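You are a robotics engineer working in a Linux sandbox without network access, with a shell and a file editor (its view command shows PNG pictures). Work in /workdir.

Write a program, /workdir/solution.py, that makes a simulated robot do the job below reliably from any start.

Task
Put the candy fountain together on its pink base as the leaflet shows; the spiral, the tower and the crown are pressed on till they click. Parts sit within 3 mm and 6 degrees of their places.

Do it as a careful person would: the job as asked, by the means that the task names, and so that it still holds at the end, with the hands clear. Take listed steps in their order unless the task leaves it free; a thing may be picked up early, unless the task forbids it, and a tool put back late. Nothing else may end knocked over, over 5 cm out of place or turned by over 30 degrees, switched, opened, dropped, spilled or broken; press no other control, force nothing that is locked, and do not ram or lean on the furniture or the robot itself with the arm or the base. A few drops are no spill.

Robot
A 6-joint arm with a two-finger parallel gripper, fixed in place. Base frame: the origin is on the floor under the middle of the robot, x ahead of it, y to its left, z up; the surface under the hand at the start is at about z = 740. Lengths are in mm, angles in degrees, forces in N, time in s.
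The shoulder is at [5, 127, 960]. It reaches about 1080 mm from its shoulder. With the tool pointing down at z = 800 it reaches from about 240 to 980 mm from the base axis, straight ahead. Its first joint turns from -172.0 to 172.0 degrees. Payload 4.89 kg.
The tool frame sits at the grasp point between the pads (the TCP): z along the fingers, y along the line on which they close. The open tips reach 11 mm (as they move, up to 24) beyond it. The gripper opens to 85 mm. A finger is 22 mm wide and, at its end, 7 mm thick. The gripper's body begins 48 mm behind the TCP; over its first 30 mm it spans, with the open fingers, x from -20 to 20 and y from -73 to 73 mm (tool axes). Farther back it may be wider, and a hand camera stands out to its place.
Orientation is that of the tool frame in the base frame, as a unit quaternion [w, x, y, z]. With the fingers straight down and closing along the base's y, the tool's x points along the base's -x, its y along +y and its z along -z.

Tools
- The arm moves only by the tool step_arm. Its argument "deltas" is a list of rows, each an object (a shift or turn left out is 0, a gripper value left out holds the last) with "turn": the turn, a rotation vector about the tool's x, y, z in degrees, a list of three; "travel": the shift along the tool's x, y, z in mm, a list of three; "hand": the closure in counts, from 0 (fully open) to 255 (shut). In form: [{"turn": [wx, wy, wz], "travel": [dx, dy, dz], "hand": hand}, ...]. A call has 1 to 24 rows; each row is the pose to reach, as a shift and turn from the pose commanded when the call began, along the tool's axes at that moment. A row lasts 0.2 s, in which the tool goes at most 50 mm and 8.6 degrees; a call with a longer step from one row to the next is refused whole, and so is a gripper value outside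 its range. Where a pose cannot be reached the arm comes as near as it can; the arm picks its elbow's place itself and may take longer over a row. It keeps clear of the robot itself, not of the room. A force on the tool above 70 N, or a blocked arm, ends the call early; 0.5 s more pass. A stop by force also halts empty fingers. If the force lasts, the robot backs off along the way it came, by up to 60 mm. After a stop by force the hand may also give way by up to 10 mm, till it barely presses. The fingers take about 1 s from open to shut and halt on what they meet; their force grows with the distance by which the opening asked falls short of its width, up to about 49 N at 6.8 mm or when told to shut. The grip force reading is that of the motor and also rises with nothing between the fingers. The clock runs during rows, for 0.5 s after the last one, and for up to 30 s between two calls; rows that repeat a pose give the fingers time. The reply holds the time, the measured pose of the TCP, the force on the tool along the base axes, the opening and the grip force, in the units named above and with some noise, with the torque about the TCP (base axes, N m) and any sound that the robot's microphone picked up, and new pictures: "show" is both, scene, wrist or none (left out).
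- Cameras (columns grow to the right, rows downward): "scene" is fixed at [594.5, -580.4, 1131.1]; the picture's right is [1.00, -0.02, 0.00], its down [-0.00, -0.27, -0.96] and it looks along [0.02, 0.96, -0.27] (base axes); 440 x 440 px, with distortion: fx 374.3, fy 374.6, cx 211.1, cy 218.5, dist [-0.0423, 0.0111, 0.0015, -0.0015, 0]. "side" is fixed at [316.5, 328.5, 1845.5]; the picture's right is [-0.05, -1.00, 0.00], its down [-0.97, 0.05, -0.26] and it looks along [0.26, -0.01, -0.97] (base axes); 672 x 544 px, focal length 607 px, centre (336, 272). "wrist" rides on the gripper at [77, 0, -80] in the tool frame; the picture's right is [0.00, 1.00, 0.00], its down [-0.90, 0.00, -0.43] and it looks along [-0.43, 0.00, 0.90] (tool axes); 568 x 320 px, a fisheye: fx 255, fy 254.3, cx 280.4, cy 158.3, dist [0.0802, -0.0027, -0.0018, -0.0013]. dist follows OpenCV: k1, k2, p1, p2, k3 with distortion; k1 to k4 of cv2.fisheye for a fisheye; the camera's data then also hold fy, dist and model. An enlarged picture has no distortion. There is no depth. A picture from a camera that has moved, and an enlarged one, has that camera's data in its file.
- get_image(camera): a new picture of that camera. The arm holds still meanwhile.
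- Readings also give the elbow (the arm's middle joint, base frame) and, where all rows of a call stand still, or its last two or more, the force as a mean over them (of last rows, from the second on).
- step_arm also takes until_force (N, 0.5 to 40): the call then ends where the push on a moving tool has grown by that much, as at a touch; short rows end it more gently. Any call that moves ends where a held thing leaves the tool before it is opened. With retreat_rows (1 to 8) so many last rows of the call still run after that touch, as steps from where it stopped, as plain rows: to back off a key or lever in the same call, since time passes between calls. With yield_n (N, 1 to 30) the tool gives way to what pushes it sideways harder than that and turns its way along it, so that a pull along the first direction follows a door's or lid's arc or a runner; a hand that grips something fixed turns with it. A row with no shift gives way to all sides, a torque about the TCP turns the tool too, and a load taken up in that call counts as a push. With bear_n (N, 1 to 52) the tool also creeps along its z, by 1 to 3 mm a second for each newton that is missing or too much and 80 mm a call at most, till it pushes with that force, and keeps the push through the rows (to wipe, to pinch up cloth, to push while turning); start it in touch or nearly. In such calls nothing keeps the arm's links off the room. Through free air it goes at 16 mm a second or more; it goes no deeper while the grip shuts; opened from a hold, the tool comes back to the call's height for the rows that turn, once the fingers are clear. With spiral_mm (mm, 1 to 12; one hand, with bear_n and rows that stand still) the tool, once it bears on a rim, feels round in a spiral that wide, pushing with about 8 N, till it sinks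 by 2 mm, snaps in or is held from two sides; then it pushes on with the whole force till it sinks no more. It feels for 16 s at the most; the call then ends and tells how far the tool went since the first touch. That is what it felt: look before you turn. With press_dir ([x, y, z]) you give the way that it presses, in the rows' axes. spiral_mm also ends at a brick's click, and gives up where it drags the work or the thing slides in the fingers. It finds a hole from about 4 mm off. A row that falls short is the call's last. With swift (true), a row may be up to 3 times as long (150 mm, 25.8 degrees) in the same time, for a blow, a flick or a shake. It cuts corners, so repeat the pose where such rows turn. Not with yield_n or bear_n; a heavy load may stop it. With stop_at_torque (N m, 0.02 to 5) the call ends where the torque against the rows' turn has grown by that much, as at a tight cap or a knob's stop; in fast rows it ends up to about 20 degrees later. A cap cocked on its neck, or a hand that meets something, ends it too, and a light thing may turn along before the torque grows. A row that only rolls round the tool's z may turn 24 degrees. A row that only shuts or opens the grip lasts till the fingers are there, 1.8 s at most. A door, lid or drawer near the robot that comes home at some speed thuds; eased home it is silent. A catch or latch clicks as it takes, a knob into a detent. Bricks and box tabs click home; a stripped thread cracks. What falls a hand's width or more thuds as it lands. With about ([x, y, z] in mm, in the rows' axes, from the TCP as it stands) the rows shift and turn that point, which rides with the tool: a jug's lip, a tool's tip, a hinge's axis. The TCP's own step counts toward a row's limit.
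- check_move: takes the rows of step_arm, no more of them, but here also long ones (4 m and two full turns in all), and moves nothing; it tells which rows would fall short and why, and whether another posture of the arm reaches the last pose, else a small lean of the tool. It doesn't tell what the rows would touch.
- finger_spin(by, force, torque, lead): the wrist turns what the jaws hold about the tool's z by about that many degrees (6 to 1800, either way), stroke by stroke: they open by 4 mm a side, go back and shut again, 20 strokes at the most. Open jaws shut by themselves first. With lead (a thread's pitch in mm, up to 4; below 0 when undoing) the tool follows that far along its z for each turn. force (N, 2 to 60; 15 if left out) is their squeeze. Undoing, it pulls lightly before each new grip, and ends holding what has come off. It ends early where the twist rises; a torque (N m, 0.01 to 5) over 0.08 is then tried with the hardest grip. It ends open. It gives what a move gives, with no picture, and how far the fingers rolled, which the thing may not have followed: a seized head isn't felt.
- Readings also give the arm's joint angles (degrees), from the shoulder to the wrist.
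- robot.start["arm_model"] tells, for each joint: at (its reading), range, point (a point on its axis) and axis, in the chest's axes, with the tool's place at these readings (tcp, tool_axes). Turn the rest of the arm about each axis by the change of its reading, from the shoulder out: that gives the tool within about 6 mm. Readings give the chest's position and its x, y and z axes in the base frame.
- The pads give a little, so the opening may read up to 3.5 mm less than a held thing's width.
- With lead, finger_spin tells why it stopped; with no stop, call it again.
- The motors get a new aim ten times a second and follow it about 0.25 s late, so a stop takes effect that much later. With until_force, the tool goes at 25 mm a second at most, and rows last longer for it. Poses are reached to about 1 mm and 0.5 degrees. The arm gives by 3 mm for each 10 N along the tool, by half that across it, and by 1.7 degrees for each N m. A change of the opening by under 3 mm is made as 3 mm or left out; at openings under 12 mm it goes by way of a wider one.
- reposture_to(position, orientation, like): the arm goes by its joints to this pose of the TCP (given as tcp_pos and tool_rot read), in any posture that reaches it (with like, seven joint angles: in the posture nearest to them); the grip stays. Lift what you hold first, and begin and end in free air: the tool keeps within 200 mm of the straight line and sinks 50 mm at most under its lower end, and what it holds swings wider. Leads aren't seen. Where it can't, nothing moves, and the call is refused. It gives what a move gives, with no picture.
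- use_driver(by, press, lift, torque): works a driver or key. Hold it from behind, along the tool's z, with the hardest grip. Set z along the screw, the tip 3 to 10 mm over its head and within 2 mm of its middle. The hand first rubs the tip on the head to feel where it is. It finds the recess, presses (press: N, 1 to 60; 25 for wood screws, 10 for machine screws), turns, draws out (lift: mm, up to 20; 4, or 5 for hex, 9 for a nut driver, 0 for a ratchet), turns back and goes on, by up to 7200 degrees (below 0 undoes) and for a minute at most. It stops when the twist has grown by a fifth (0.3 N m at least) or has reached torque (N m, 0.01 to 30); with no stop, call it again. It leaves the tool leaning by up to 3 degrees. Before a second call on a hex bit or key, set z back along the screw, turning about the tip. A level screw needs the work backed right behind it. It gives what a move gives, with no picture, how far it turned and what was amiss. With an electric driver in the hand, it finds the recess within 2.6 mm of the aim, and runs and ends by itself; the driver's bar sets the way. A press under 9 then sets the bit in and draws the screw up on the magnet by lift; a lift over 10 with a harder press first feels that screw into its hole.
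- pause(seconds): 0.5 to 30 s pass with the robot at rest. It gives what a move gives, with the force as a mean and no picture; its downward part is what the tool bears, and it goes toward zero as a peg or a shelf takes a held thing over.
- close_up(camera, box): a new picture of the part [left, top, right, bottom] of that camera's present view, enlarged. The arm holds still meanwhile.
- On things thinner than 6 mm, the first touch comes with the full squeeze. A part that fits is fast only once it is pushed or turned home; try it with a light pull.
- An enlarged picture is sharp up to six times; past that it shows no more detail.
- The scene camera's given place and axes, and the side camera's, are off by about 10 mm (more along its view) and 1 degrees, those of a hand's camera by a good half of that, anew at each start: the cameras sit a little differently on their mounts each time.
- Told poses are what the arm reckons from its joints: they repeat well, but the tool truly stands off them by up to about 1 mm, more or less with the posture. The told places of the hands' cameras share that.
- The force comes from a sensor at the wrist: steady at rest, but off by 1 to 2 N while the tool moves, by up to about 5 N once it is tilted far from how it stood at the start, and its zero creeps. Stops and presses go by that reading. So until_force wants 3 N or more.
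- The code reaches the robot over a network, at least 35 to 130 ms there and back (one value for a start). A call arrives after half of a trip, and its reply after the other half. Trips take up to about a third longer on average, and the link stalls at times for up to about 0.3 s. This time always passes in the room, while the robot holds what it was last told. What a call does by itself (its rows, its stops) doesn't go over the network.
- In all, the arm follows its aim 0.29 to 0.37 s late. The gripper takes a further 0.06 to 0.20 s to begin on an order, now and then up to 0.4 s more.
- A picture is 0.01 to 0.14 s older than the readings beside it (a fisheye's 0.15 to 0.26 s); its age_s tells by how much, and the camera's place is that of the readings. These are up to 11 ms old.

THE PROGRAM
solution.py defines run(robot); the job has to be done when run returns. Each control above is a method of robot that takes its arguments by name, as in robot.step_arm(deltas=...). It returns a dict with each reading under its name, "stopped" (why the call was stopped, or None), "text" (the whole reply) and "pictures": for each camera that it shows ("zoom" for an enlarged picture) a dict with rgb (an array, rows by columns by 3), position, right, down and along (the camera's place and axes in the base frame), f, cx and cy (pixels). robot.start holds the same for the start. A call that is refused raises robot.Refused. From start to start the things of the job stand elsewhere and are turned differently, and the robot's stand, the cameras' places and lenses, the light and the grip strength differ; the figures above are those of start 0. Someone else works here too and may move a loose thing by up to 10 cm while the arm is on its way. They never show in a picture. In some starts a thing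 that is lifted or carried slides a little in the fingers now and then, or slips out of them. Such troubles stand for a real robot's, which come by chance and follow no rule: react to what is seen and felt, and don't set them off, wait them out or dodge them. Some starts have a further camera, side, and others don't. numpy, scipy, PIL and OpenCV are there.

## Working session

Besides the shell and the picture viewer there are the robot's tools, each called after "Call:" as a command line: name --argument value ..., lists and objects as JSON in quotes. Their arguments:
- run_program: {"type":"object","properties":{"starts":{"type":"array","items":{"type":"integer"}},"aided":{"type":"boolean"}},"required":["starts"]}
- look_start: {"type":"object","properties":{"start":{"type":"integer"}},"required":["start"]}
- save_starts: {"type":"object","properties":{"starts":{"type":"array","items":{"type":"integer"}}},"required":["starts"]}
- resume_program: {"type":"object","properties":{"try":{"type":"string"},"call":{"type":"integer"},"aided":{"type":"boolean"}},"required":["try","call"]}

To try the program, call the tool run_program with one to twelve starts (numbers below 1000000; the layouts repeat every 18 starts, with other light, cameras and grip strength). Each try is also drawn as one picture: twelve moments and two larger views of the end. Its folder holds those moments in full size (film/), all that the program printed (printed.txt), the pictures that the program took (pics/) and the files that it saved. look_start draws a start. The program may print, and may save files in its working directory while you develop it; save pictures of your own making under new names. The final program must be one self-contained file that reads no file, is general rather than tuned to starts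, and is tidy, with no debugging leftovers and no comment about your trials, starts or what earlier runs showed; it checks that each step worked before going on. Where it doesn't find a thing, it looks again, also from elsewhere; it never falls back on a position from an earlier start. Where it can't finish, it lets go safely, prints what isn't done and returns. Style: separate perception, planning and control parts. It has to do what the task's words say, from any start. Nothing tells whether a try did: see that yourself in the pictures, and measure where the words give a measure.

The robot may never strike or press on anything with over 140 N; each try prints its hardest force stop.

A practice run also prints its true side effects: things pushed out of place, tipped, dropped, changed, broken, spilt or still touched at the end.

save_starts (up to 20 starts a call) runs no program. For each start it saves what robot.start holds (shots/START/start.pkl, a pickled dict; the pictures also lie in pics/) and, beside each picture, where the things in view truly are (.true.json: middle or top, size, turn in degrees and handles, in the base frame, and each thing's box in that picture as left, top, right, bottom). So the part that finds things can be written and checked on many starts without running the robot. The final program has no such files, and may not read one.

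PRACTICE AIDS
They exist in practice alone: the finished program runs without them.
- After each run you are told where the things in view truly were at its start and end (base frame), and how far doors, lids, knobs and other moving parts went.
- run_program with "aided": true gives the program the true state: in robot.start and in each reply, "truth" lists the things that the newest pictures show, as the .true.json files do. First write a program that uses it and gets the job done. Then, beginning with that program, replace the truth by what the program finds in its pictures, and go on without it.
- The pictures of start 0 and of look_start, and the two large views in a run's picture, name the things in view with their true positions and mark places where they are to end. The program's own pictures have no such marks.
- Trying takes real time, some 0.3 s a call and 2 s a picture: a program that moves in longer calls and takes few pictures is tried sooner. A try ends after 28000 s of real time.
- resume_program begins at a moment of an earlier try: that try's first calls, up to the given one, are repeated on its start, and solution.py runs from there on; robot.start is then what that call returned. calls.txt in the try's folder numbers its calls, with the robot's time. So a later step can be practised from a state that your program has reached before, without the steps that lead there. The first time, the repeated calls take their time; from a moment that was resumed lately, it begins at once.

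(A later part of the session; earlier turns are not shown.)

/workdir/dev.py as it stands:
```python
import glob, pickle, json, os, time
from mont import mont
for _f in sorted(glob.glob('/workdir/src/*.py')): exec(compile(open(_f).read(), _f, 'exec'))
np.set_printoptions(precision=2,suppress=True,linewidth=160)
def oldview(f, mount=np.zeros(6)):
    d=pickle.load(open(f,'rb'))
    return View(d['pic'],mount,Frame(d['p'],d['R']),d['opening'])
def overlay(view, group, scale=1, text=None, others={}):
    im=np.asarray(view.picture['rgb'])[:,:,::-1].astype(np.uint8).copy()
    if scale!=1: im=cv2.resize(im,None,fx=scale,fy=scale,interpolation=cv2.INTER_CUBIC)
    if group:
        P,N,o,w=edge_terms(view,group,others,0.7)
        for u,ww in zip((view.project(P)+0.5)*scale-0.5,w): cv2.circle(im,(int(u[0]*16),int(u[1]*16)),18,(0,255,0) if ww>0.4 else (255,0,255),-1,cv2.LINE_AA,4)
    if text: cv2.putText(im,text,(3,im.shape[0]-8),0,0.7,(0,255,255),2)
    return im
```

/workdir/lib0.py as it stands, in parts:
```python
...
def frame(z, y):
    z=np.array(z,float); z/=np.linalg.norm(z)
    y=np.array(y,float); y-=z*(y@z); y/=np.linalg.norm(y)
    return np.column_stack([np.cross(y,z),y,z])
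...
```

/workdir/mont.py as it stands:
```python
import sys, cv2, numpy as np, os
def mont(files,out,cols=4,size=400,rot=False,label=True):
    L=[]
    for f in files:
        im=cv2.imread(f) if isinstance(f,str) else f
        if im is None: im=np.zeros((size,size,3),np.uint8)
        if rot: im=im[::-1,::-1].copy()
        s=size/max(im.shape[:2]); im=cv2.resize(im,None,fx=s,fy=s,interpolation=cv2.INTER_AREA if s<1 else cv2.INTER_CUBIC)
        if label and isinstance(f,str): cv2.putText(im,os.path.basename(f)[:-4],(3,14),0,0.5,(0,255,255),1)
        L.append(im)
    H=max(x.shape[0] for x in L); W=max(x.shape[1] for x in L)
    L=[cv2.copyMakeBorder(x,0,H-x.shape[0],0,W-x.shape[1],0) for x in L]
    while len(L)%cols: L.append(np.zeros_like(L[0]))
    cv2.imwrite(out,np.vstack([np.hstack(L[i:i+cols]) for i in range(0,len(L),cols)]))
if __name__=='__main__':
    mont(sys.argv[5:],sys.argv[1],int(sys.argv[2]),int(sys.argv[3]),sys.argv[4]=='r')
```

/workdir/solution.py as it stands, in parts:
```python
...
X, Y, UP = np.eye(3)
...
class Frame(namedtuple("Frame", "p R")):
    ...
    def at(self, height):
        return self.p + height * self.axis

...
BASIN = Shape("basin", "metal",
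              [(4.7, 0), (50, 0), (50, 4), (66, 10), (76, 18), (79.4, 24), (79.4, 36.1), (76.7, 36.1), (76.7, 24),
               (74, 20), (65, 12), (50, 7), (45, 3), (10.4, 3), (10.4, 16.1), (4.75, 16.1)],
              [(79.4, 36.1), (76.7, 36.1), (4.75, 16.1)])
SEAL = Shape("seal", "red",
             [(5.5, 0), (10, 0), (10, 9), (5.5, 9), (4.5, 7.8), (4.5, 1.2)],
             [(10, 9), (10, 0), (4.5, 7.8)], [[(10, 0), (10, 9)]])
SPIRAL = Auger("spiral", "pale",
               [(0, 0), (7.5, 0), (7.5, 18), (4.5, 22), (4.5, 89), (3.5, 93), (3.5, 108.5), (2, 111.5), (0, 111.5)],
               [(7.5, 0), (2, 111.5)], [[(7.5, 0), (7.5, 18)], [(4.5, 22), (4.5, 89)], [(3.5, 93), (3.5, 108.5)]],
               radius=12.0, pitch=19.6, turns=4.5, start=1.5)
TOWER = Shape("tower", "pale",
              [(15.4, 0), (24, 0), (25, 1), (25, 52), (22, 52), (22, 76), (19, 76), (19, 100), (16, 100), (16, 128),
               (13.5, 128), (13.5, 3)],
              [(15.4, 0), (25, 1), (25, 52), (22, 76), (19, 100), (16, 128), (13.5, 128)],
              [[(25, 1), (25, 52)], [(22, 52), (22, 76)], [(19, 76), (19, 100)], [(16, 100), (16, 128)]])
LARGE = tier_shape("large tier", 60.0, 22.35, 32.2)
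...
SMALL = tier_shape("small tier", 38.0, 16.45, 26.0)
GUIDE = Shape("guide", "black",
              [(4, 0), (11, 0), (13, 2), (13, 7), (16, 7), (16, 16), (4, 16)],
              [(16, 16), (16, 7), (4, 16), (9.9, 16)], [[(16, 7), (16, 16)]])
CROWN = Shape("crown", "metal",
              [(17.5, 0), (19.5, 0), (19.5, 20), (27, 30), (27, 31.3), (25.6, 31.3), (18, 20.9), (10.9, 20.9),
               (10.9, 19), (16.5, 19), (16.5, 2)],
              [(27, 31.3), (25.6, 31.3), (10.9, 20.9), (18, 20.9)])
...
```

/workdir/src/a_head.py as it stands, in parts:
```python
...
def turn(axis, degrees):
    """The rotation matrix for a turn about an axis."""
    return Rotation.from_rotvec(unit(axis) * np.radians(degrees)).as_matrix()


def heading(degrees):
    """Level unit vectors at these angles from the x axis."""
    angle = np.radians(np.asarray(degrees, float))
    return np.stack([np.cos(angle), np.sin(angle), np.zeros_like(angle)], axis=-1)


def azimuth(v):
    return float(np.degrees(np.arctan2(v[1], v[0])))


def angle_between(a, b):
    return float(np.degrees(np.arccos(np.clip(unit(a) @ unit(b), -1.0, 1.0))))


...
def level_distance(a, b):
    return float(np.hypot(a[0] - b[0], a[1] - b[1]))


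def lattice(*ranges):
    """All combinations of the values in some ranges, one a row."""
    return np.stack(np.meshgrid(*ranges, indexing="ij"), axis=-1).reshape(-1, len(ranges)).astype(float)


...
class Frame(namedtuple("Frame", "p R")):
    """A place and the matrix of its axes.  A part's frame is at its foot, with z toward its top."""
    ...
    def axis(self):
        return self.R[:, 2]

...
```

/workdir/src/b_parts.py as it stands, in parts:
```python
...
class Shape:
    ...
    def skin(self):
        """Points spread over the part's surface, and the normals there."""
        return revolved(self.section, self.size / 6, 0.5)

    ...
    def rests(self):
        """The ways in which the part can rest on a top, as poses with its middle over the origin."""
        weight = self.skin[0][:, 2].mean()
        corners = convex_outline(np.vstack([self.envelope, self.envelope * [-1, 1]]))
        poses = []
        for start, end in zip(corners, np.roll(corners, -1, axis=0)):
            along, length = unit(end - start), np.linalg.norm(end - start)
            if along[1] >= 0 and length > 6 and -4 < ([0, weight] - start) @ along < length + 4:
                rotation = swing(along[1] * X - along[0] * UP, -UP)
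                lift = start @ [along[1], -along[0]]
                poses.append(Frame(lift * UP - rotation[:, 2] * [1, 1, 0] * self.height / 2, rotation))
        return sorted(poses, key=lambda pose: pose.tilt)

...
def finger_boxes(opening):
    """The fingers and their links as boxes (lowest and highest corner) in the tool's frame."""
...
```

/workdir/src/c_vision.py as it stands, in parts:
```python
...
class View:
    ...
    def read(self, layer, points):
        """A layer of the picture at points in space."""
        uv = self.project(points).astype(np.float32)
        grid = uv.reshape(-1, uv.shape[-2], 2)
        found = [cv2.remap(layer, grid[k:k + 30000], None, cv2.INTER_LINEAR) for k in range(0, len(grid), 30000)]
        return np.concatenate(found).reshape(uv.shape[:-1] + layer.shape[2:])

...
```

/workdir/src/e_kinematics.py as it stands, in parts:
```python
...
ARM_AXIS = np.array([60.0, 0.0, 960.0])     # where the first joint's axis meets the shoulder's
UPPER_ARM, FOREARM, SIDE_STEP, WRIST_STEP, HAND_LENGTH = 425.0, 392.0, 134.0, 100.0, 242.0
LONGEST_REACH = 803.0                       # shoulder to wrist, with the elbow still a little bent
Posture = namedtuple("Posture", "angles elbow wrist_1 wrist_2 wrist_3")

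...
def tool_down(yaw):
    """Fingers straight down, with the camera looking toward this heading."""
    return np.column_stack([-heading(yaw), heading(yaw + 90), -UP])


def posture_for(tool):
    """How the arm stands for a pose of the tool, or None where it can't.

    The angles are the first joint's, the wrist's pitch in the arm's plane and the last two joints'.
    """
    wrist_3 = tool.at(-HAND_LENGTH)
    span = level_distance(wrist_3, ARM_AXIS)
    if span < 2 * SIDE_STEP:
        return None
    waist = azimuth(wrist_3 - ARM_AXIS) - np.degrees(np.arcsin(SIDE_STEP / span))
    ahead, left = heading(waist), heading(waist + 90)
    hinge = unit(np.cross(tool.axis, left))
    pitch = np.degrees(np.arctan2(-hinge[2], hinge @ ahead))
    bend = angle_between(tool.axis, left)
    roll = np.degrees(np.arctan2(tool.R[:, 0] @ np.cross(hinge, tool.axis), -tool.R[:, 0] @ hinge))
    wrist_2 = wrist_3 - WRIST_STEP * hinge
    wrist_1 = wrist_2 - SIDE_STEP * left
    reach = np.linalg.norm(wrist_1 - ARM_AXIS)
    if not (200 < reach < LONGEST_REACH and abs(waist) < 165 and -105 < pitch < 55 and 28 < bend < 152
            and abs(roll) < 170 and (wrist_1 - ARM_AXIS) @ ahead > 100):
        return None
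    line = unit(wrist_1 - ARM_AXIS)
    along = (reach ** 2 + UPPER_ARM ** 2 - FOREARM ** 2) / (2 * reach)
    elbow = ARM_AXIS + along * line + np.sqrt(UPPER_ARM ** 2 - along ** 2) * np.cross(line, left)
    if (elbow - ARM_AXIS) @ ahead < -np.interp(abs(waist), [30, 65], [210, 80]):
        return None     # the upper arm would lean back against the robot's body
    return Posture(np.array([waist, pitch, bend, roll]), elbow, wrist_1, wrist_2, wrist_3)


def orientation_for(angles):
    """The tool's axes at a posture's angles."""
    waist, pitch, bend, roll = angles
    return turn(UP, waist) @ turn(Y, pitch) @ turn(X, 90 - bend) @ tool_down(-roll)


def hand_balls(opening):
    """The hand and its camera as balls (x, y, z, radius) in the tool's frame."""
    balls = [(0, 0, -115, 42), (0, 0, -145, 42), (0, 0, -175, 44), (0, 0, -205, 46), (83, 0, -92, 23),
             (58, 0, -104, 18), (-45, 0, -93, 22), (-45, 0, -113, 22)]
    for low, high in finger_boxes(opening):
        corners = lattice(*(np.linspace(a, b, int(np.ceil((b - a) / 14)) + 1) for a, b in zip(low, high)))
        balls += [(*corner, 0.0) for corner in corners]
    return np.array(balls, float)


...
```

View /workdir/runs/013_start0/film.png

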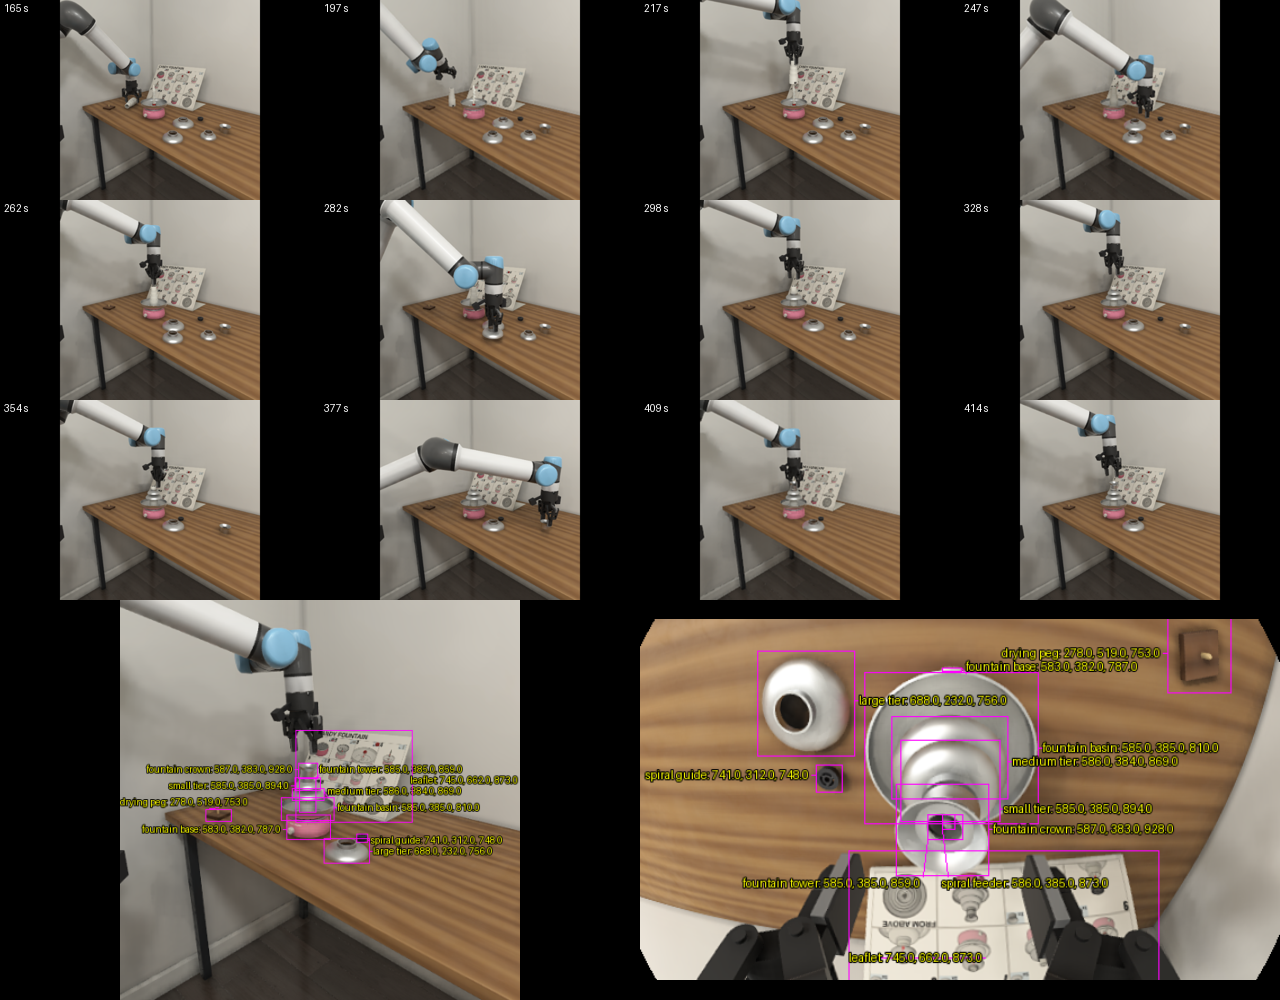

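```bash
cd /workdir && for r in 008 009 010 011; do echo == $r; sed -n '/^def run/,$p' runs/${r}_start0/solution.py | cut -c1-200; grep -v '^push' runs/${r}_start0/printed.txt | cut -c1-170 | head -36; done
```

```text
== 008
def run(robot):
    a=Arm(robot)
    T={t['name']:t for t in robot.start['truth']}
    B=np.array(T['fountain base']['centre'][:2])-4*np.array([-.707,-.707])
    z=pick(a,T['fountain basin']['centre'],745,29,20,45,'basin',touch=True)
    a.truth('fountain basin')
    a.move([a.p[0],a.p[1],z+110],step=15); a.goto([*B,z+110],down(45),step=20); a.shot('basin_over'); a.scene([*B,830],'sc_basin_over')
    a.move([*B,z+45],until_force=5,step=3); a.brief('basin in'); a.truth('fountain basin'); a.scene([*B,830],'sc_basin_in')
    a.hand(w=29); a.brief('open'); a.move(a.p+[0,0,60],step=10); a.brief('up'); a.truth('fountain basin'); a.shot('basin_done')
    z=pick(a,T['spindle seal']['centre'],741.5,32,20,45,'seal',shut=18.3)
    a.move([a.p[0],a.p[1],z+110]); a.goto([*B,z+110],down(45)); a.shot('seal_over')
    a.move([*B,z+55],until_force=5,step=3); a.brief('seal in'); a.truth('spindle seal'); a.shot('seal_in')
    a.hand(w=27); a.brief('open'); a.move(a.p+[0,0,60],step=10); a.brief('up'); a.truth('spindle seal'); a.shot('seal_done')
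    z=pick(a,T['spiral feeder']['centre'],864-18,30,8,45,'spiral',zs=950)
    a.truth('spiral feeder')
    a.move([a.p[0],a.p[1],z+110]); a.goto([*B,z+110],down(45),step=20); a.shot('spiral_over'); a.scene([*B,880],'sc_spiral_over')
    a.move([*B,z+55],until_force=5,step=3); a.brief('spiral in'); a.truth('spiral feeder'); a.shot('spiral_in')
    a.rows([{}]*10,bear_n=25); a.brief('press'); a.truth('spiral feeder');  a.scene([*B,880],'sc_spiral_in')
basin down 10.6 [479.6, 559.0, 766.8] F [-0.6, -0.1, 0.5] T [-0.03, -0.06, 0.01] o 28.9 0.1 | ['stopped in row 9: F']
basin shut 12.8 [479.7, 558.8, 768.3] F [-0.5, -0.1, -0.2] T [0.07, -0.03, -0.01] o 20.7 48.4 | ['mean force: [-0.28, -0.4, -0.04]']
basin lift 15.2 [480.2, 558.6, 792.7] F [-0.5, 0.2, -1.7] T [-0.03, -0.06, 0.0] o 20.7 48.7 | []
   truth fountain basin ([481.0, 559.0, 783.0], 0, 36.0, [765.0, 801.0])
basin in 26.3 [586.0, 384.2, 820.1] F [0.2, 0.6, 0.3] T [-0.05, 0.01, 0.01] o 20.7 48.8 | ['stopped in row 22: F']
   truth fountain basin ([586.0, 384.0, 810.0], 0, 35.0, [792.0, 828.0])
open 27.6 [585.6, 384.7, 820.4] F [-2.0, 2.0, 1.0] T [-0.03, -0.03, 0.0] o 28.9 0.0 | ['mean force: [-1.44, 1.48, 0.71]']
up 29.7 [585.4, 384.1, 879.7] F [-0.3, -0.2, -0.4] T [0.01, -0.05, 0.0] o 28.9 0.1 | []
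   truth fountain basin ([587.0, 384.0, 810.0], 0, 35.0, [792.0, 828.0])
seal down 38.9 [411.1, 379.5, 765.8] F [0.1, -0.5, 0.3] T [0.07, 0.0, 0.02] o 32.0 0.0 | []
seal shut 40.1 [411.1, 379.5, 766.1] F [0.3, -0.7, 0.7] T [0.08, 0.07, 0.02] o 18.7 3.6 | ['mean force: [0.12, -0.6, 0.59]']
seal lift 42.6 [411.1, 379.4, 790.4] F [0.0, 0.3, -0.9] T [-0.04, 0.0, -0.01] o 18.7 3.4 | []
seal in 49.3 [585.8, 385.1, 852.2] F [0.2, 0.3, -3.2] T [0.0, -0.1, 0.03] o 19.7 5.6 | ['stopped in row 11: F']
   truth spindle seal ([586.0, 385.0, 837.0], 0, 37.0, [833.0, 842.0])
open 51.4 [585.8, 385.1, 852.4] F [-0.6, 0.2, 0.6] T [-0.04, -0.09, 0.01] o 27.2 0.0 | ['mean force: [-0.78, 0.11, 0.52]']
up 53.5 [585.6, 385.0, 913.4] F [-0.1, 0.5, -0.1] T [-0.07, -0.01, 0.0] o 27.2 0.1 | []
   truth spindle seal ([586.0, 385.0, 837.0], 0, 37.0, [833.0, 842.0])
spiral down 63.2 [278.3, 518.3, 869.4] F [-0.1, 0.1, -0.1] T [-0.01, -0.03, 0.02] o 29.9 0.1 | []
spiral shut 64.9 [278.3, 518.3, 869.4] F [0.0, 0.3, -0.1] T [-0.05, -0.02, 0.02] o 6.8 48.4 | ['mean force: [0.0, 0.2, 0.04]']
spiral lift 67.3 [278.3, 518.3, 894.9] F [-0.2, 0.7, -0.4] T [-0.1, -0.02, 0.0] o 6.8 48.6 | []
   truth spiral feeder ([279.0, 518.0, 833.0], 0, -27.0, [777.0, 889.0])
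spiral in 76.2 [585.2, 384.3, 960.3] F [-0.1, -0.1, -0.5] T [0.03, -0.02, 0.0] o 6.8 48.4 | ['stopped in row 9: F']
   truth spiral feeder ([585.0, 384.0, 897.0], 1, -29.0, [841.0, 954.0])
press 79.1 [587.2, 385.0, 950.7] F [-1.3, -0.2, 24.2] T [0.0, 0.1, 0.02] o 6.8 47.9 | ['mean force: [-1.42, -0.33, 17.63]']
   truth spiral feeder ([586.0, 385.0, 888.0], 1, -29.0, [831.0, 944.0])
== 009
def run(robot):
    a=Arm(robot)
    B=[585.8,384.8]
    a.hand(w=11); a.goto([*B,875],down(45))
    a.move([*B,850],until_force=3,step=2); a.brief('touch'); z=a.p[2]
    for k in range(20):
        a.rows([{'travel':[0,0,1.0]},{'travel':[0,0,2.0]},{'travel':[0,0,2.0]},{'travel':[0,0,2.0]}]); a.brief('push')
        if k%5==0: a.truth('spindle seal')
        if a.last['wrist_force'][2]>35: break
    a.truth('spindle seal'); a.scene([*B,830],'sc')
    a.move(a.p+[0,0,60],step=10); a.truth('spindle seal'); a.shot('w')
touch 58.6 [585.8, 383.9, 866.6] F [-0.7, 0.2, -0.3] T [-0.04, -0.1, 0.01] o 11.2 0.2 | ['stopped in row 6: F']
   truth spindle seal ([586.0, 385.0, 837.0], 0, 37.0, [833.0, 842.0])
   truth spindle seal ([586.0, 385.0, 833.0], 1, 37.0, [828.0, 838.0])
   truth spindle seal ([587.0, 385.0, 824.0], 1, 37.0, [819.0, 829.0])
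   truth spindle seal ([587.0, 385.0, 813.0], 1, 37.0, [809.0, 818.0])
   truth spindle seal ([587.0, 385.0, 812.0], 0, 37.0, [808.0, 817.0])
Traceback (most recent call last):
  File "solution.py", line 102, in run
    a.truth('spindle seal'); a.scene([*B,830],'sc')
                             ~~~~~~~^^^^^^^^^^^^^^^
  File "solution.py", line 74, in scene
    pic=s.r.start['pictures'][cam]
        ~~~~~~~~~~~~~~~~~~~~~^^^^^
KeyError: 'scene'
== 010
def run(robot):
    a=Arm(robot)
    B=[585.8,384.8]
    a.move(a.p+[0,0,60],step=10); a.truth('spindle seal')
    z=pick(a,[278,519],864-17,30,8,45,'spiral',zs=950)
    a.move([a.p[0],a.p[1],z+110]); a.goto([*B,z+95],down(45),step=20); a.shot('spiral_over')
    a.move([*B,z+55],until_force=5,step=3); a.brief('spiral in'); a.truth('spiral feeder')
    for k in range(12):
        a.rows([{'travel':[0,0,1.0]},{'travel':[0,0,2.0]},{'travel':[0,0,2.0]},{'travel':[0,0,2.0]}]); a.brief('push')
        if a.last['wrist_force'][2]>40: break
    a.truth('spiral feeder');  a.scene([*B,880],'sc_spiral_in')
    a.rows([{'travel':[0,0,-6.0]},{'travel':[0,0,-12.0]}]); a.brief('relax')
    a.hand(w=30); a.move(a.p+[0,0,60],step=10); a.truth('spiral feeder')
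    # tower: lay it round
    u=np.array([np.cos(np.radians(75)),np.sin(np.radians(75))])
    c=np.array([445,789.])-u*20
    z=pick(a,c,765-10,75,50,75,'tower',zs=1000); a.truth('fountain tower')
    a.move([a.p[0],a.p[1],z+70]); a.move([450,640,z+70],down(0)); a.goto([430,570,z+20],down(-105)); a.brief('turned'); a.truth('fountain tower')
    a.move([430,570,z-5],until_force=4,step=3); a.brief('laid')
    a.hand(w=75); a.move(a.p+[0,0,80],step=10); a.truth('fountain tower')
   truth spindle seal ([587.0, 385.0, 813.0], 0, 37.0, [808.0, 817.0])
spiral down 100.2 [277.9, 518.7, 871.8] F [0.0, 0.1, 0.4] T [-0.02, -0.01, 0.03] o 29.9 0.0 | []
spiral shut 101.7 [277.9, 518.7, 871.8] F [0.2, 0.3, 0.6] T [-0.03, 0.0, 0.03] o 6.8 47.6 | ['mean force: [0.05, 0.2, 0.41]']
spiral lift 104.1 [278.0, 518.8, 896.6] F [-0.6, 0.3, -0.7] T [-0.04, -0.09, -0.01] o 6.8 48.1 | []
spiral in 113.5 [585.8, 384.9, 939.7] F [0.7, -0.7, 0.3] T [0.07, 0.04, 0.02] o 6.8 48.1 | ['stopped in row 12: F']
   truth spiral feeder ([586.0, 385.0, 875.0], 0, -29.0, [819.0, 931.0])
   truth spiral feeder ([586.0, 385.0, 873.0], 0, -29.0, [817.0, 929.0])
relax 132.5 [586.3, 385.4, 933.8] F [-0.5, -1.2, 11.2] T [0.05, -0.11, 0.02] o 6.8 48.0 | []
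   truth spiral feeder ([586.0, 385.0, 873.0], 0, -29.0, [817.0, 929.0])
tower down 147.2 [439.0, 769.7, 776.0] F [-0.3, 0.5, 0.6] T [-0.08, -0.06, 0.02] o 75.1 0.1 | []
tower shut 149.3 [439.0, 769.7, 776.2] F [-0.4, -0.3, 0.6] T [0.04, -0.06, 0.02] o 49.6 47.8 | ['mean force: [-0.43, -0.06, 0.62]']
tower lift 151.8 [439.5, 769.6, 801.5] F [0.0, -0.2, -1.9] T [0.02, -0.01, 0.01] o 49.6 47.0 | []
   truth fountain tower ([445.0, 789.0, 790.0], 90, 27.0, [765.0, 815.0])
turned 160.7 [430.3, 570.0, 796.1] F [-0.3, 0.9, -1.1] T [-0.13, -0.03, 0.02] o 49.6 47.5 | []
   truth fountain tower ([425.0, 550.0, 785.0], 90, 105.0, [760.0, 811.0])
laid 163.2 [430.3, 570.4, 776.0] F [-0.7, -0.2, -0.1] T [0.05, -0.09, 0.03] o 49.6 47.1 | ['stopped in row 9: F']
   truth fountain tower ([422.0, 551.0, 765.0], 90, 165.0, [737.0, 793.0])
== 011
def run(robot):
    a=Arm(robot)
    B=[585.8,384.8]
    # tower lies at 425,551 with its narrow end toward azimuth -105
    u=np.array([np.cos(np.radians(-105)),np.sin(np.radians(-105)),0]); Z=np.array([0,0,1.])
    a.shot('lying')
    c=np.array([425,551,765.]); g=c-u*20
    z=-(u+Z)/np.sqrt(2); x=(Z-u)/np.sqrt(2); R=np.column_stack([x,np.cross(z,x),z])
    p=g-8*z
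    a.move(a.p+[0,0,60]); a.goto(p-z*70,R); a.brief('pre'); print(a.last['joint angles']); a.shot('pre'); a.scene(g+[0,0,40],'sc_pre',70)
    a.move(p,R,until_force=5,step=4); a.brief('at')
    a.hand(w=0); a.brief('shut'); a.shot('held')
    a.move(a.p+[0,0,60],step=6); a.brief('lift')
    p1=a.p
    sg=1 if a.last['joint angles'][6]<0 else -1
    R1=R@Rot.from_euler('z',sg*90,degrees=True).as_matrix(); R2=R@Rot.from_euler('z',sg*180,degrees=True).as_matrix()
    a.move(p1,R1); a.goto(p1,R2); a.brief('flipped'); print(a.last['joint angles']); a.truth('fountain tower'); a.shot('flipped'); a.scene(p1,'sc_flip',70)
    a.move(p1-[0,0,60],until_force=4,step=3); a.brief('stood'); a.truth('fountain tower')
    a.hand(w=80); a.move(a.p-z*70,step=10); T=a.truth('fountain tower'); a.shot('stood')
    a.move(a.p+[0,0,120]); c=T['fountain tower']['centre']
    z=pick(a,c,868-21,60,32,45,'tower',zs=980); a.truth('fountain tower')
    a.move([a.p[0],a.p[1],z+205]); a.goto([*B,z+200],down(45),step=20); a.shot('tower_over')
    a.move([*B,z+130],until_force=5,step=3); a.brief('tower in'); a.truth('fountain tower')
    a.move([*B,z+60],until_force=5,step=3); a.brief('tower in'); a.truth('fountain tower')
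    a.move([*B,z+45],until_force=5,step=3); a.brief('tower in'); a.truth('fountain tower')
    for k in range(12):
        a.rows([{'travel':[0,0,1.0]},{'travel':[0,0,2.0]},{'travel':[0,0,2.0]},{'travel':[0,0,2.0]}]); a.brief('push')
        if a.last['wrist_force'][2]>40 or 'snap' in a.last['text']: break
    a.truth('fountain tower'); a.scene([*B,860],'sc_tower_in')
pre 171.0 [416.3, 516.5, 820.2] F [-1.0, -0.3, 0.5] T [-0.04, -0.07, -0.1] o 75.5 0.0 | []
[31.9, 35.8, 0.0, 126.3, 198.6, 61.3, 146.5]
at 175.4 [428.1, 565.4, 771.0] F [-1.3, -1.4, -0.4] T [0.15, -0.12, -0.08] o 75.5 0.2 | []
shut 177.1 [428.2, 565.2, 771.1] F [-0.9, -1.5, 2.1] T [0.2, -0.08, -0.03] o 49.3 47.1 | ['mean force: [-1.02, -1.39, 0.54]']
lift 180.1 [428.4, 565.1, 830.5] F [-0.7, -1.5, -1.2] T [0.16, -0.06, -0.04] o 49.3 46.7 | []
flipped 187.5 [428.2, 565.0, 830.9] F [-0.2, -1.0, -1.0] T [0.08, 0.0, 0.0] o 49.3 46.9 | []
[35.9, 37.2, 0.0, 118.6, 193.5, 63.6, -30.0]
   truth fountain tower ([430.0, 571.0, 845.0], 1, -97.0, [781.0, 909.0])
stood 191.7 [428.2, 565.5, 790.2] F [-1.2, -0.6, 0.9] T [-0.03, -0.08, -0.08] o 49.3 46.8 | ['stopped in row 16: F']
   truth fountain tower ([430.0, 571.0, 804.0], 0, -97.0, [740.0, 868.0])
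   truth fountain tower ([430.0, 571.0, 804.0], 0, -97.0, [740.0, 868.0])
tower down 206.7 [430.2, 571.6, 870.4] F [-0.3, -0.2, 0.3] T [0.02, -0.04, 0.03] o 60.5 0.1 | []
tower shut 208.4 [430.1, 571.6, 870.4] F [-0.3, -0.1, 0.5] T [-0.02, -0.04, 0.02] o 31.6 48.7 | ['mean force: [-0.34, -0.06, 0.42]']
tower lift 210.9 [429.7, 571.0, 894.9] F [-0.5, 0.0, -1.6] T [-0.02, -0.07, -0.01] o 31.6 48.8 | []
   truth fountain tower ([430.0, 571.0, 828.0], 0, -96.0, [764.0, 892.0])
tower in 222.5 [584.6, 384.4, 1000.1] F [-0.2, 0.5, -0.2] T [-0.06, -0.03, 0.02] o 31.6 48.9 | []
   truth fountain tower ([585.0, 384.0, 934.0], 0, -97.0, [870.0, 998.0])
tower in 228.3 [586.1, 384.7, 930.0] F [0.4, -0.3, -0.8] T [0.04, 0.04, 0.01] o 31.6 48.7 | []
   truth fountain tower ([586.0, 384.0, 864.0], 0, -97.0, [800.0, 928.0])
tower in 229.6 [586.0, 384.8, 926.6] F [-0.1, 0.2, 0.8] T [-0.01, -0.06, 0.02] o 31.6 48.7 | ['stopped in row 4: F']
   truth fountain tower ([586.0, 384.0, 860.0], 0, -97.0, [796.0, 924.0])
   truth fountain tower ([587.0, 384.0, 859.0], 0, -97.0, [795.0, 923.0])
```

```bash
cd /workdir && sed -n '/^def run/,$p' runs/014_start0/solution.py | cut -c1-220;  sed -n '/^def run/,$p' runs/015_start18/solution.py | cut -c1-220
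```

```text
def run(robot):
    a=Arm(robot)
    T=a.truth(cam='side')
    names={'base':'fountain base','basin':'fountain basin','seal':'spindle seal','large':'large tier','medium':'medium tier','small':'small tier','guide':'spiral guide','crown':'fountain crown','spiral':'spiral feeder','
    for k,n in names.items():
        t=T[n]; X=np.array(t['centre'],float); az=np.degrees(np.arctan2(X[1],X[0]-60))
        rad=max(t['size'])*0.62+4
        V=[(190,85,0),(190,50,0),(240,62,80),(240,62,-80),(330,70,30),(200,40,-35)]
        if k=='base': V=[(230,85,0),(230,55,0),(270,62,80),(270,62,-80),(380,70,30),(250,42,-35),(280,65,150),(280,65,-150)]
        if k=='basin': V=[(210,85,0),(260,62,0),(270,66,-80),(380,70,-30),(260,50,-45)]
        if k=='seal': V=[(190,85,0),(190,50,0),(240,62,80),(240,62,-80),(330,70,30)]
        if k=='spiral': V=[(250,75,0),(230,50,0),(230,40,45),(260,62,80),(330,70,30),(220,65,20)]
        if k=='tower': V=[(250,70,0),(260,55,10),(300,62,50),(330,70,-30)]
        if k in('large','guide'): V=[(190,70,0),(200,50,0),(240,62,70),(240,62,-60),(330,70,30)]
        for i,(d,e,y) in enumerate(V):
            a.move([a.p[0],a.p[1],max(a.p[2],920)])
            v=np.array([np.cos(np.radians(az+y))*np.cos(np.radians(e)),np.sin(np.radians(az+y))*np.cos(np.radians(e)),-np.sin(np.radians(e))])
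            R=down(az+y,-(90-25.4-e)); p=X-d*v-R@np.array([77,0,-80.])
            if abs(y)>100: a.move([a.p[0],a.p[1],950],down(az))
            a.move([p[0],p[1],max(p[2],920)],R); a.move(p,R)
            r=a.zoom_at(X,rad,f'{k}_{i}')
            tt=[x for x in r['truth'] if x['name']==n]
            json.dump(tt,open(f'{k}_{i}.truth','w'))
            if tt and np.linalg.norm(np.array(tt[0]['centre'])-X)>3: print('moved',k,i,tt[0]['centre']); X=np.array(tt[0]['centre'],float)
        a.move([a.p[0],a.p[1],max(a.p[2],950)],down(az))
def run(robot):
    arm=Arm(robot); out=[]
    p=np.r_[arm.tool.p[:2],1130.]; az=azimuth(outward(p))
    for yaw in (70,0,-70):
        arm.go([Frame(p,tool_down(az+yaw)@turn(Y,-12))])
        v=arm.wide_view(); out.append((v.picture,tuple(v.tool),v.opening))
    pickle.dump(out,open('pano.pkl','wb'))
```

```bash
cd /workdir && python3 - <<'E'
import re
s=open('src/e_kinematics.py').read()
a=s.index('def posture_for'); b=s.index('def orientation_for')
s=s[:a]+'''def posture_for(tool):
    """How the arm stands for a pose of the tool.

    The angles are the first joint's, the wrist's pitch in the arm's plane and the last two joints'.
    ease is the least that is left to any limit, in mm or degrees: below 0 the pose is not to be used.
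    """
    wrist_3 = tool.at(-HAND_LENGTH)
    span = max(level_distance(wrist_3, ARM_AXIS), SIDE_STEP)
    waist = azimuth(wrist_3 - ARM_AXIS) - np.degrees(np.arcsin(SIDE_STEP / span))
    ahead, left = heading([waist, waist + 90])
    pitch = np.degrees(np.arctan2(-tool.axis @ ahead, -tool.axis[2]))
    hinge = np.cos(np.radians(pitch)) * ahead - np.sin(np.radians(pitch)) * UP
    bend = angle_between(tool.axis, left)
    roll = np.degrees(np.arctan2(-tool.R[:, 1] @ hinge, -tool.R[:, 0] @ hinge))
    wrist_2 = wrist_3 - WRIST_STEP * hinge
    wrist_1 = wrist_2 - SIDE_STEP * left
    out, rise = (wrist_1 - ARM_AXIS) @ ahead, (wrist_1 - ARM_AXIS)[2]
    reach = np.hypot(out, rise)
    spread = np.arccos(np.clip((reach ** 2 + UPPER_ARM ** 2 - FOREARM ** 2) / (2 * reach * UPPER_ARM), -1, 1))
    slope = np.arctan2(rise, out) + spread
    elbow = ARM_AXIS + UPPER_ARM * (np.cos(slope) * ahead + np.sin(slope) * UP)
    off_body = UPPER_ARM * np.cos(slope) + np.interp(abs(waist), [30, 65], [210, 80])
    ease = min(LONGEST_REACH - reach, reach - 200, out - 100, off_body, 165 - abs(waist), pitch + 105, 55 - pitch,
               62 - abs(bend - 90), 170 - abs(roll))
    return Posture(np.array([waist, pitch, bend, roll]), ease, elbow, wrist_1, wrist_2, wrist_3)


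'''+s[b:]
s=s.replace('"angles elbow wrist_1','"angles ease elbow wrist_1')
a=s.index('def hand_balls')
s=s[:a]+'''@lru_cache(maxsize=None)
def hand_balls(opening):
    """The hand and its camera as balls (x, y, z, radius) in the tool's frame."""
    balls = [(0, 0, -115, 42), (0, 0, -145, 42), (0, 0, -175, 44), (0, 0, -205, 46), (83, 0, -92, 23),
             (58, 0, -104, 18), (-45, 0, -93, 22), (-45, 0, -113, 22)]
    for low, high in finger_boxes(opening):
        corners = lattice(*(np.linspace(a, b, int(np.ceil((b - a) / 14)) + 1) for a, b in zip(low, high)))
        balls += [(*corner, 0.0) for corner in corners]
    return np.array(balls, float)


def arm_balls(posture):
    """The arm's links as balls in the base frame."""
    elbow, wrist_1, wrist_2, wrist_3 = posture[2:]
    left = (wrist_2 - wrist_1) / SIDE_STEP
    links = [(wrist_3, wrist_2, 54, 3), (wrist_2 - 45 * left, wrist_1, 58, 3), (wrist_1, elbow, 48, 8),
             (elbow, elbow + 140 * left, 72, 3)]
    return np.vstack([np.linspace([*a, radius], [*b, radius], count) for a, b, radius, count in links])
'''
open('/tmp/e_old.py','w').write(open('src/e_kinematics.py').read())
open('src/e_kinematics.py','w').write(s)
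E
cat > /tmp/chk.py <<'E'
from dev import *
new=posture_for
G=dict(globals()); exec(open('/tmp/e_old.py').read(),G); old=G['posture_for']
rng=np.random.default_rng(0); bad=0; n=0; worst=0
for i in range(3000):
    az=rng.uniform(-80,80)
    f=Frame(np.r_[(ARM_AXIS+rng.uniform(300,1050)*heading(az))[:2],rng.uniform(760,1150)],turn(heading(rng.uniform(0,360)),rng.uniform(0,60))@tool_down(rng.uniform(0,360)))
    a,b=old(f),new(f)
    if (a is None)!=(b.ease<0): bad+=1
    if a is not None: n+=1; worst=max(worst,np.abs(a.angles-b.angles).max(),np.abs(a.elbow-b.elbow).max(),np.abs(orientation_for(b.angles)-f.R).max())
print(bad,n,worst)
t=time.time(); [arm_balls(new(f)) for i in range(1000)]; print(time.time()-t)
for sh in (BASIN,SEAL,SPIRAL,TOWER,LARGE,SMALL,GUIDE,CROWN): print(sh.name,round(sh.skin[0][:,2].mean(),1),[(round(r.tilt),r.p.round(1).tolist()) for r in sh.rests])
E
PYTHONPATH=. python3 /tmp/chk.py
```

```text
Traceback (most recent call last):
  File "/tmp/chk.py", line 1, in <module>
    from dev import *
  File "/workdir/dev.py", line 2, in <module>
    from mont import mont
  File "/workdir/mont.py", line 1, in <module>
    import sys, cv2, numpy as np, os
ModuleNotFoundError: No module named 'cv2'
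```

```bash
cd /workdir && cp /tmp/chk.py t9.py && python3 t9.py
```

```text
1 1927 339.86024685232394
0.11548256874084473
basin 14.2 [(0, [0.0, 0.0, 0.0]), (180, [-0.0, 0.0, 36.1])]
seal 4.5 [(0, [0.0, 0.0, 0.0]), (90, [-4.5, 0.0, 10.0]), (180, [-0.0, 0.0, 9.0])]
spiral 54.6 [(0, [0.0, 0.0, 0.0]), (90, [-55.8, 0.0, 12.0])]
tower 60.0 [(0, [0.0, 0.0, 0.0]), (97, [-63.6, 0.0, 30.9]), (180, [-0.0, 0.0, 128.0])]
large tier 14.6 [(0, [0.0, 0.0, 0.0]), (180, [-0.0, 0.0, 32.2])]
small tier 11.4 [(0, [0.0, 0.0, 0.0]), (131, [-9.8, 0.0, 31.9]), (180, [-0.0, 0.0, 26.0])]
guide 9.0 [(0, [0.0, 0.0, 0.0]), (90, [-8.0, 0.0, 16.0]), (180, [-0.0, 0.0, 16.0])]
crown 18.2 [(0, [0.0, 0.0, 0.0]), (76, [-15.2, 0.0, 18.9]), (180, [-0.0, 0.0, 31.3])]
```

```bash
cd /workdir && sed -i 's/roll = np.degrees(np.arctan2(-tool.R\[:, 1\] @ hinge/roll = np.degrees(np.arctan2(tool.R[:, 1] @ hinge/' src/e_kinematics.py && python3 - <<'E'
s=open('src/b_parts.py').read()
s=s.replace('''        weight = self.skin[0][:, 2].mean()
''','''        weight, doubt = self.skin[0][:, 2].mean(), 2.0 + 0.06 * self.height
''').replace('''-4 < ([0, weight] - start) @ along < length + 4''','''-doubt < ([0, weight] - start) @ along < length + doubt''')
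open('src/b_parts.py','w').write(s)
E
python3 t9.py
```

```text
1 1927 6.821210263296962e-13
0.1152794361114502
basin 14.2 [(0, [0.0, 0.0, 0.0]), (180, [-0.0, 0.0, 36.1])]
seal 4.5 [(0, [0.0, 0.0, 0.0]), (90, [-4.5, 0.0, 10.0]), (180, [-0.0, 0.0, 9.0])]
spiral 54.6 [(0, [0.0, 0.0, 0.0]), (90, [-55.8, 0.0, 12.0])]
tower 60.0 [(0, [0.0, 0.0, 0.0]), (90, [-64.0, 0.0, 25.0]), (97, [-63.6, 0.0, 30.9]), (180, [-0.0, 0.0, 128.0])]
large tier 14.6 [(0, [0.0, 0.0, 0.0]), (180, [-0.0, 0.0, 32.2])]
small tier 11.4 [(0, [0.0, 0.0, 0.0]), (131, [-9.8, 0.0, 31.9]), (180, [-0.0, 0.0, 26.0])]
guide 9.0 [(0, [0.0, 0.0, 0.0]), (90, [-8.0, 0.0, 16.0]), (180, [-0.0, 0.0, 16.0])]
crown 18.2 [(0, [0.0, 0.0, 0.0]), (76, [-15.2, 0.0, 18.9]), (180, [-0.0, 0.0, 31.3])]
```

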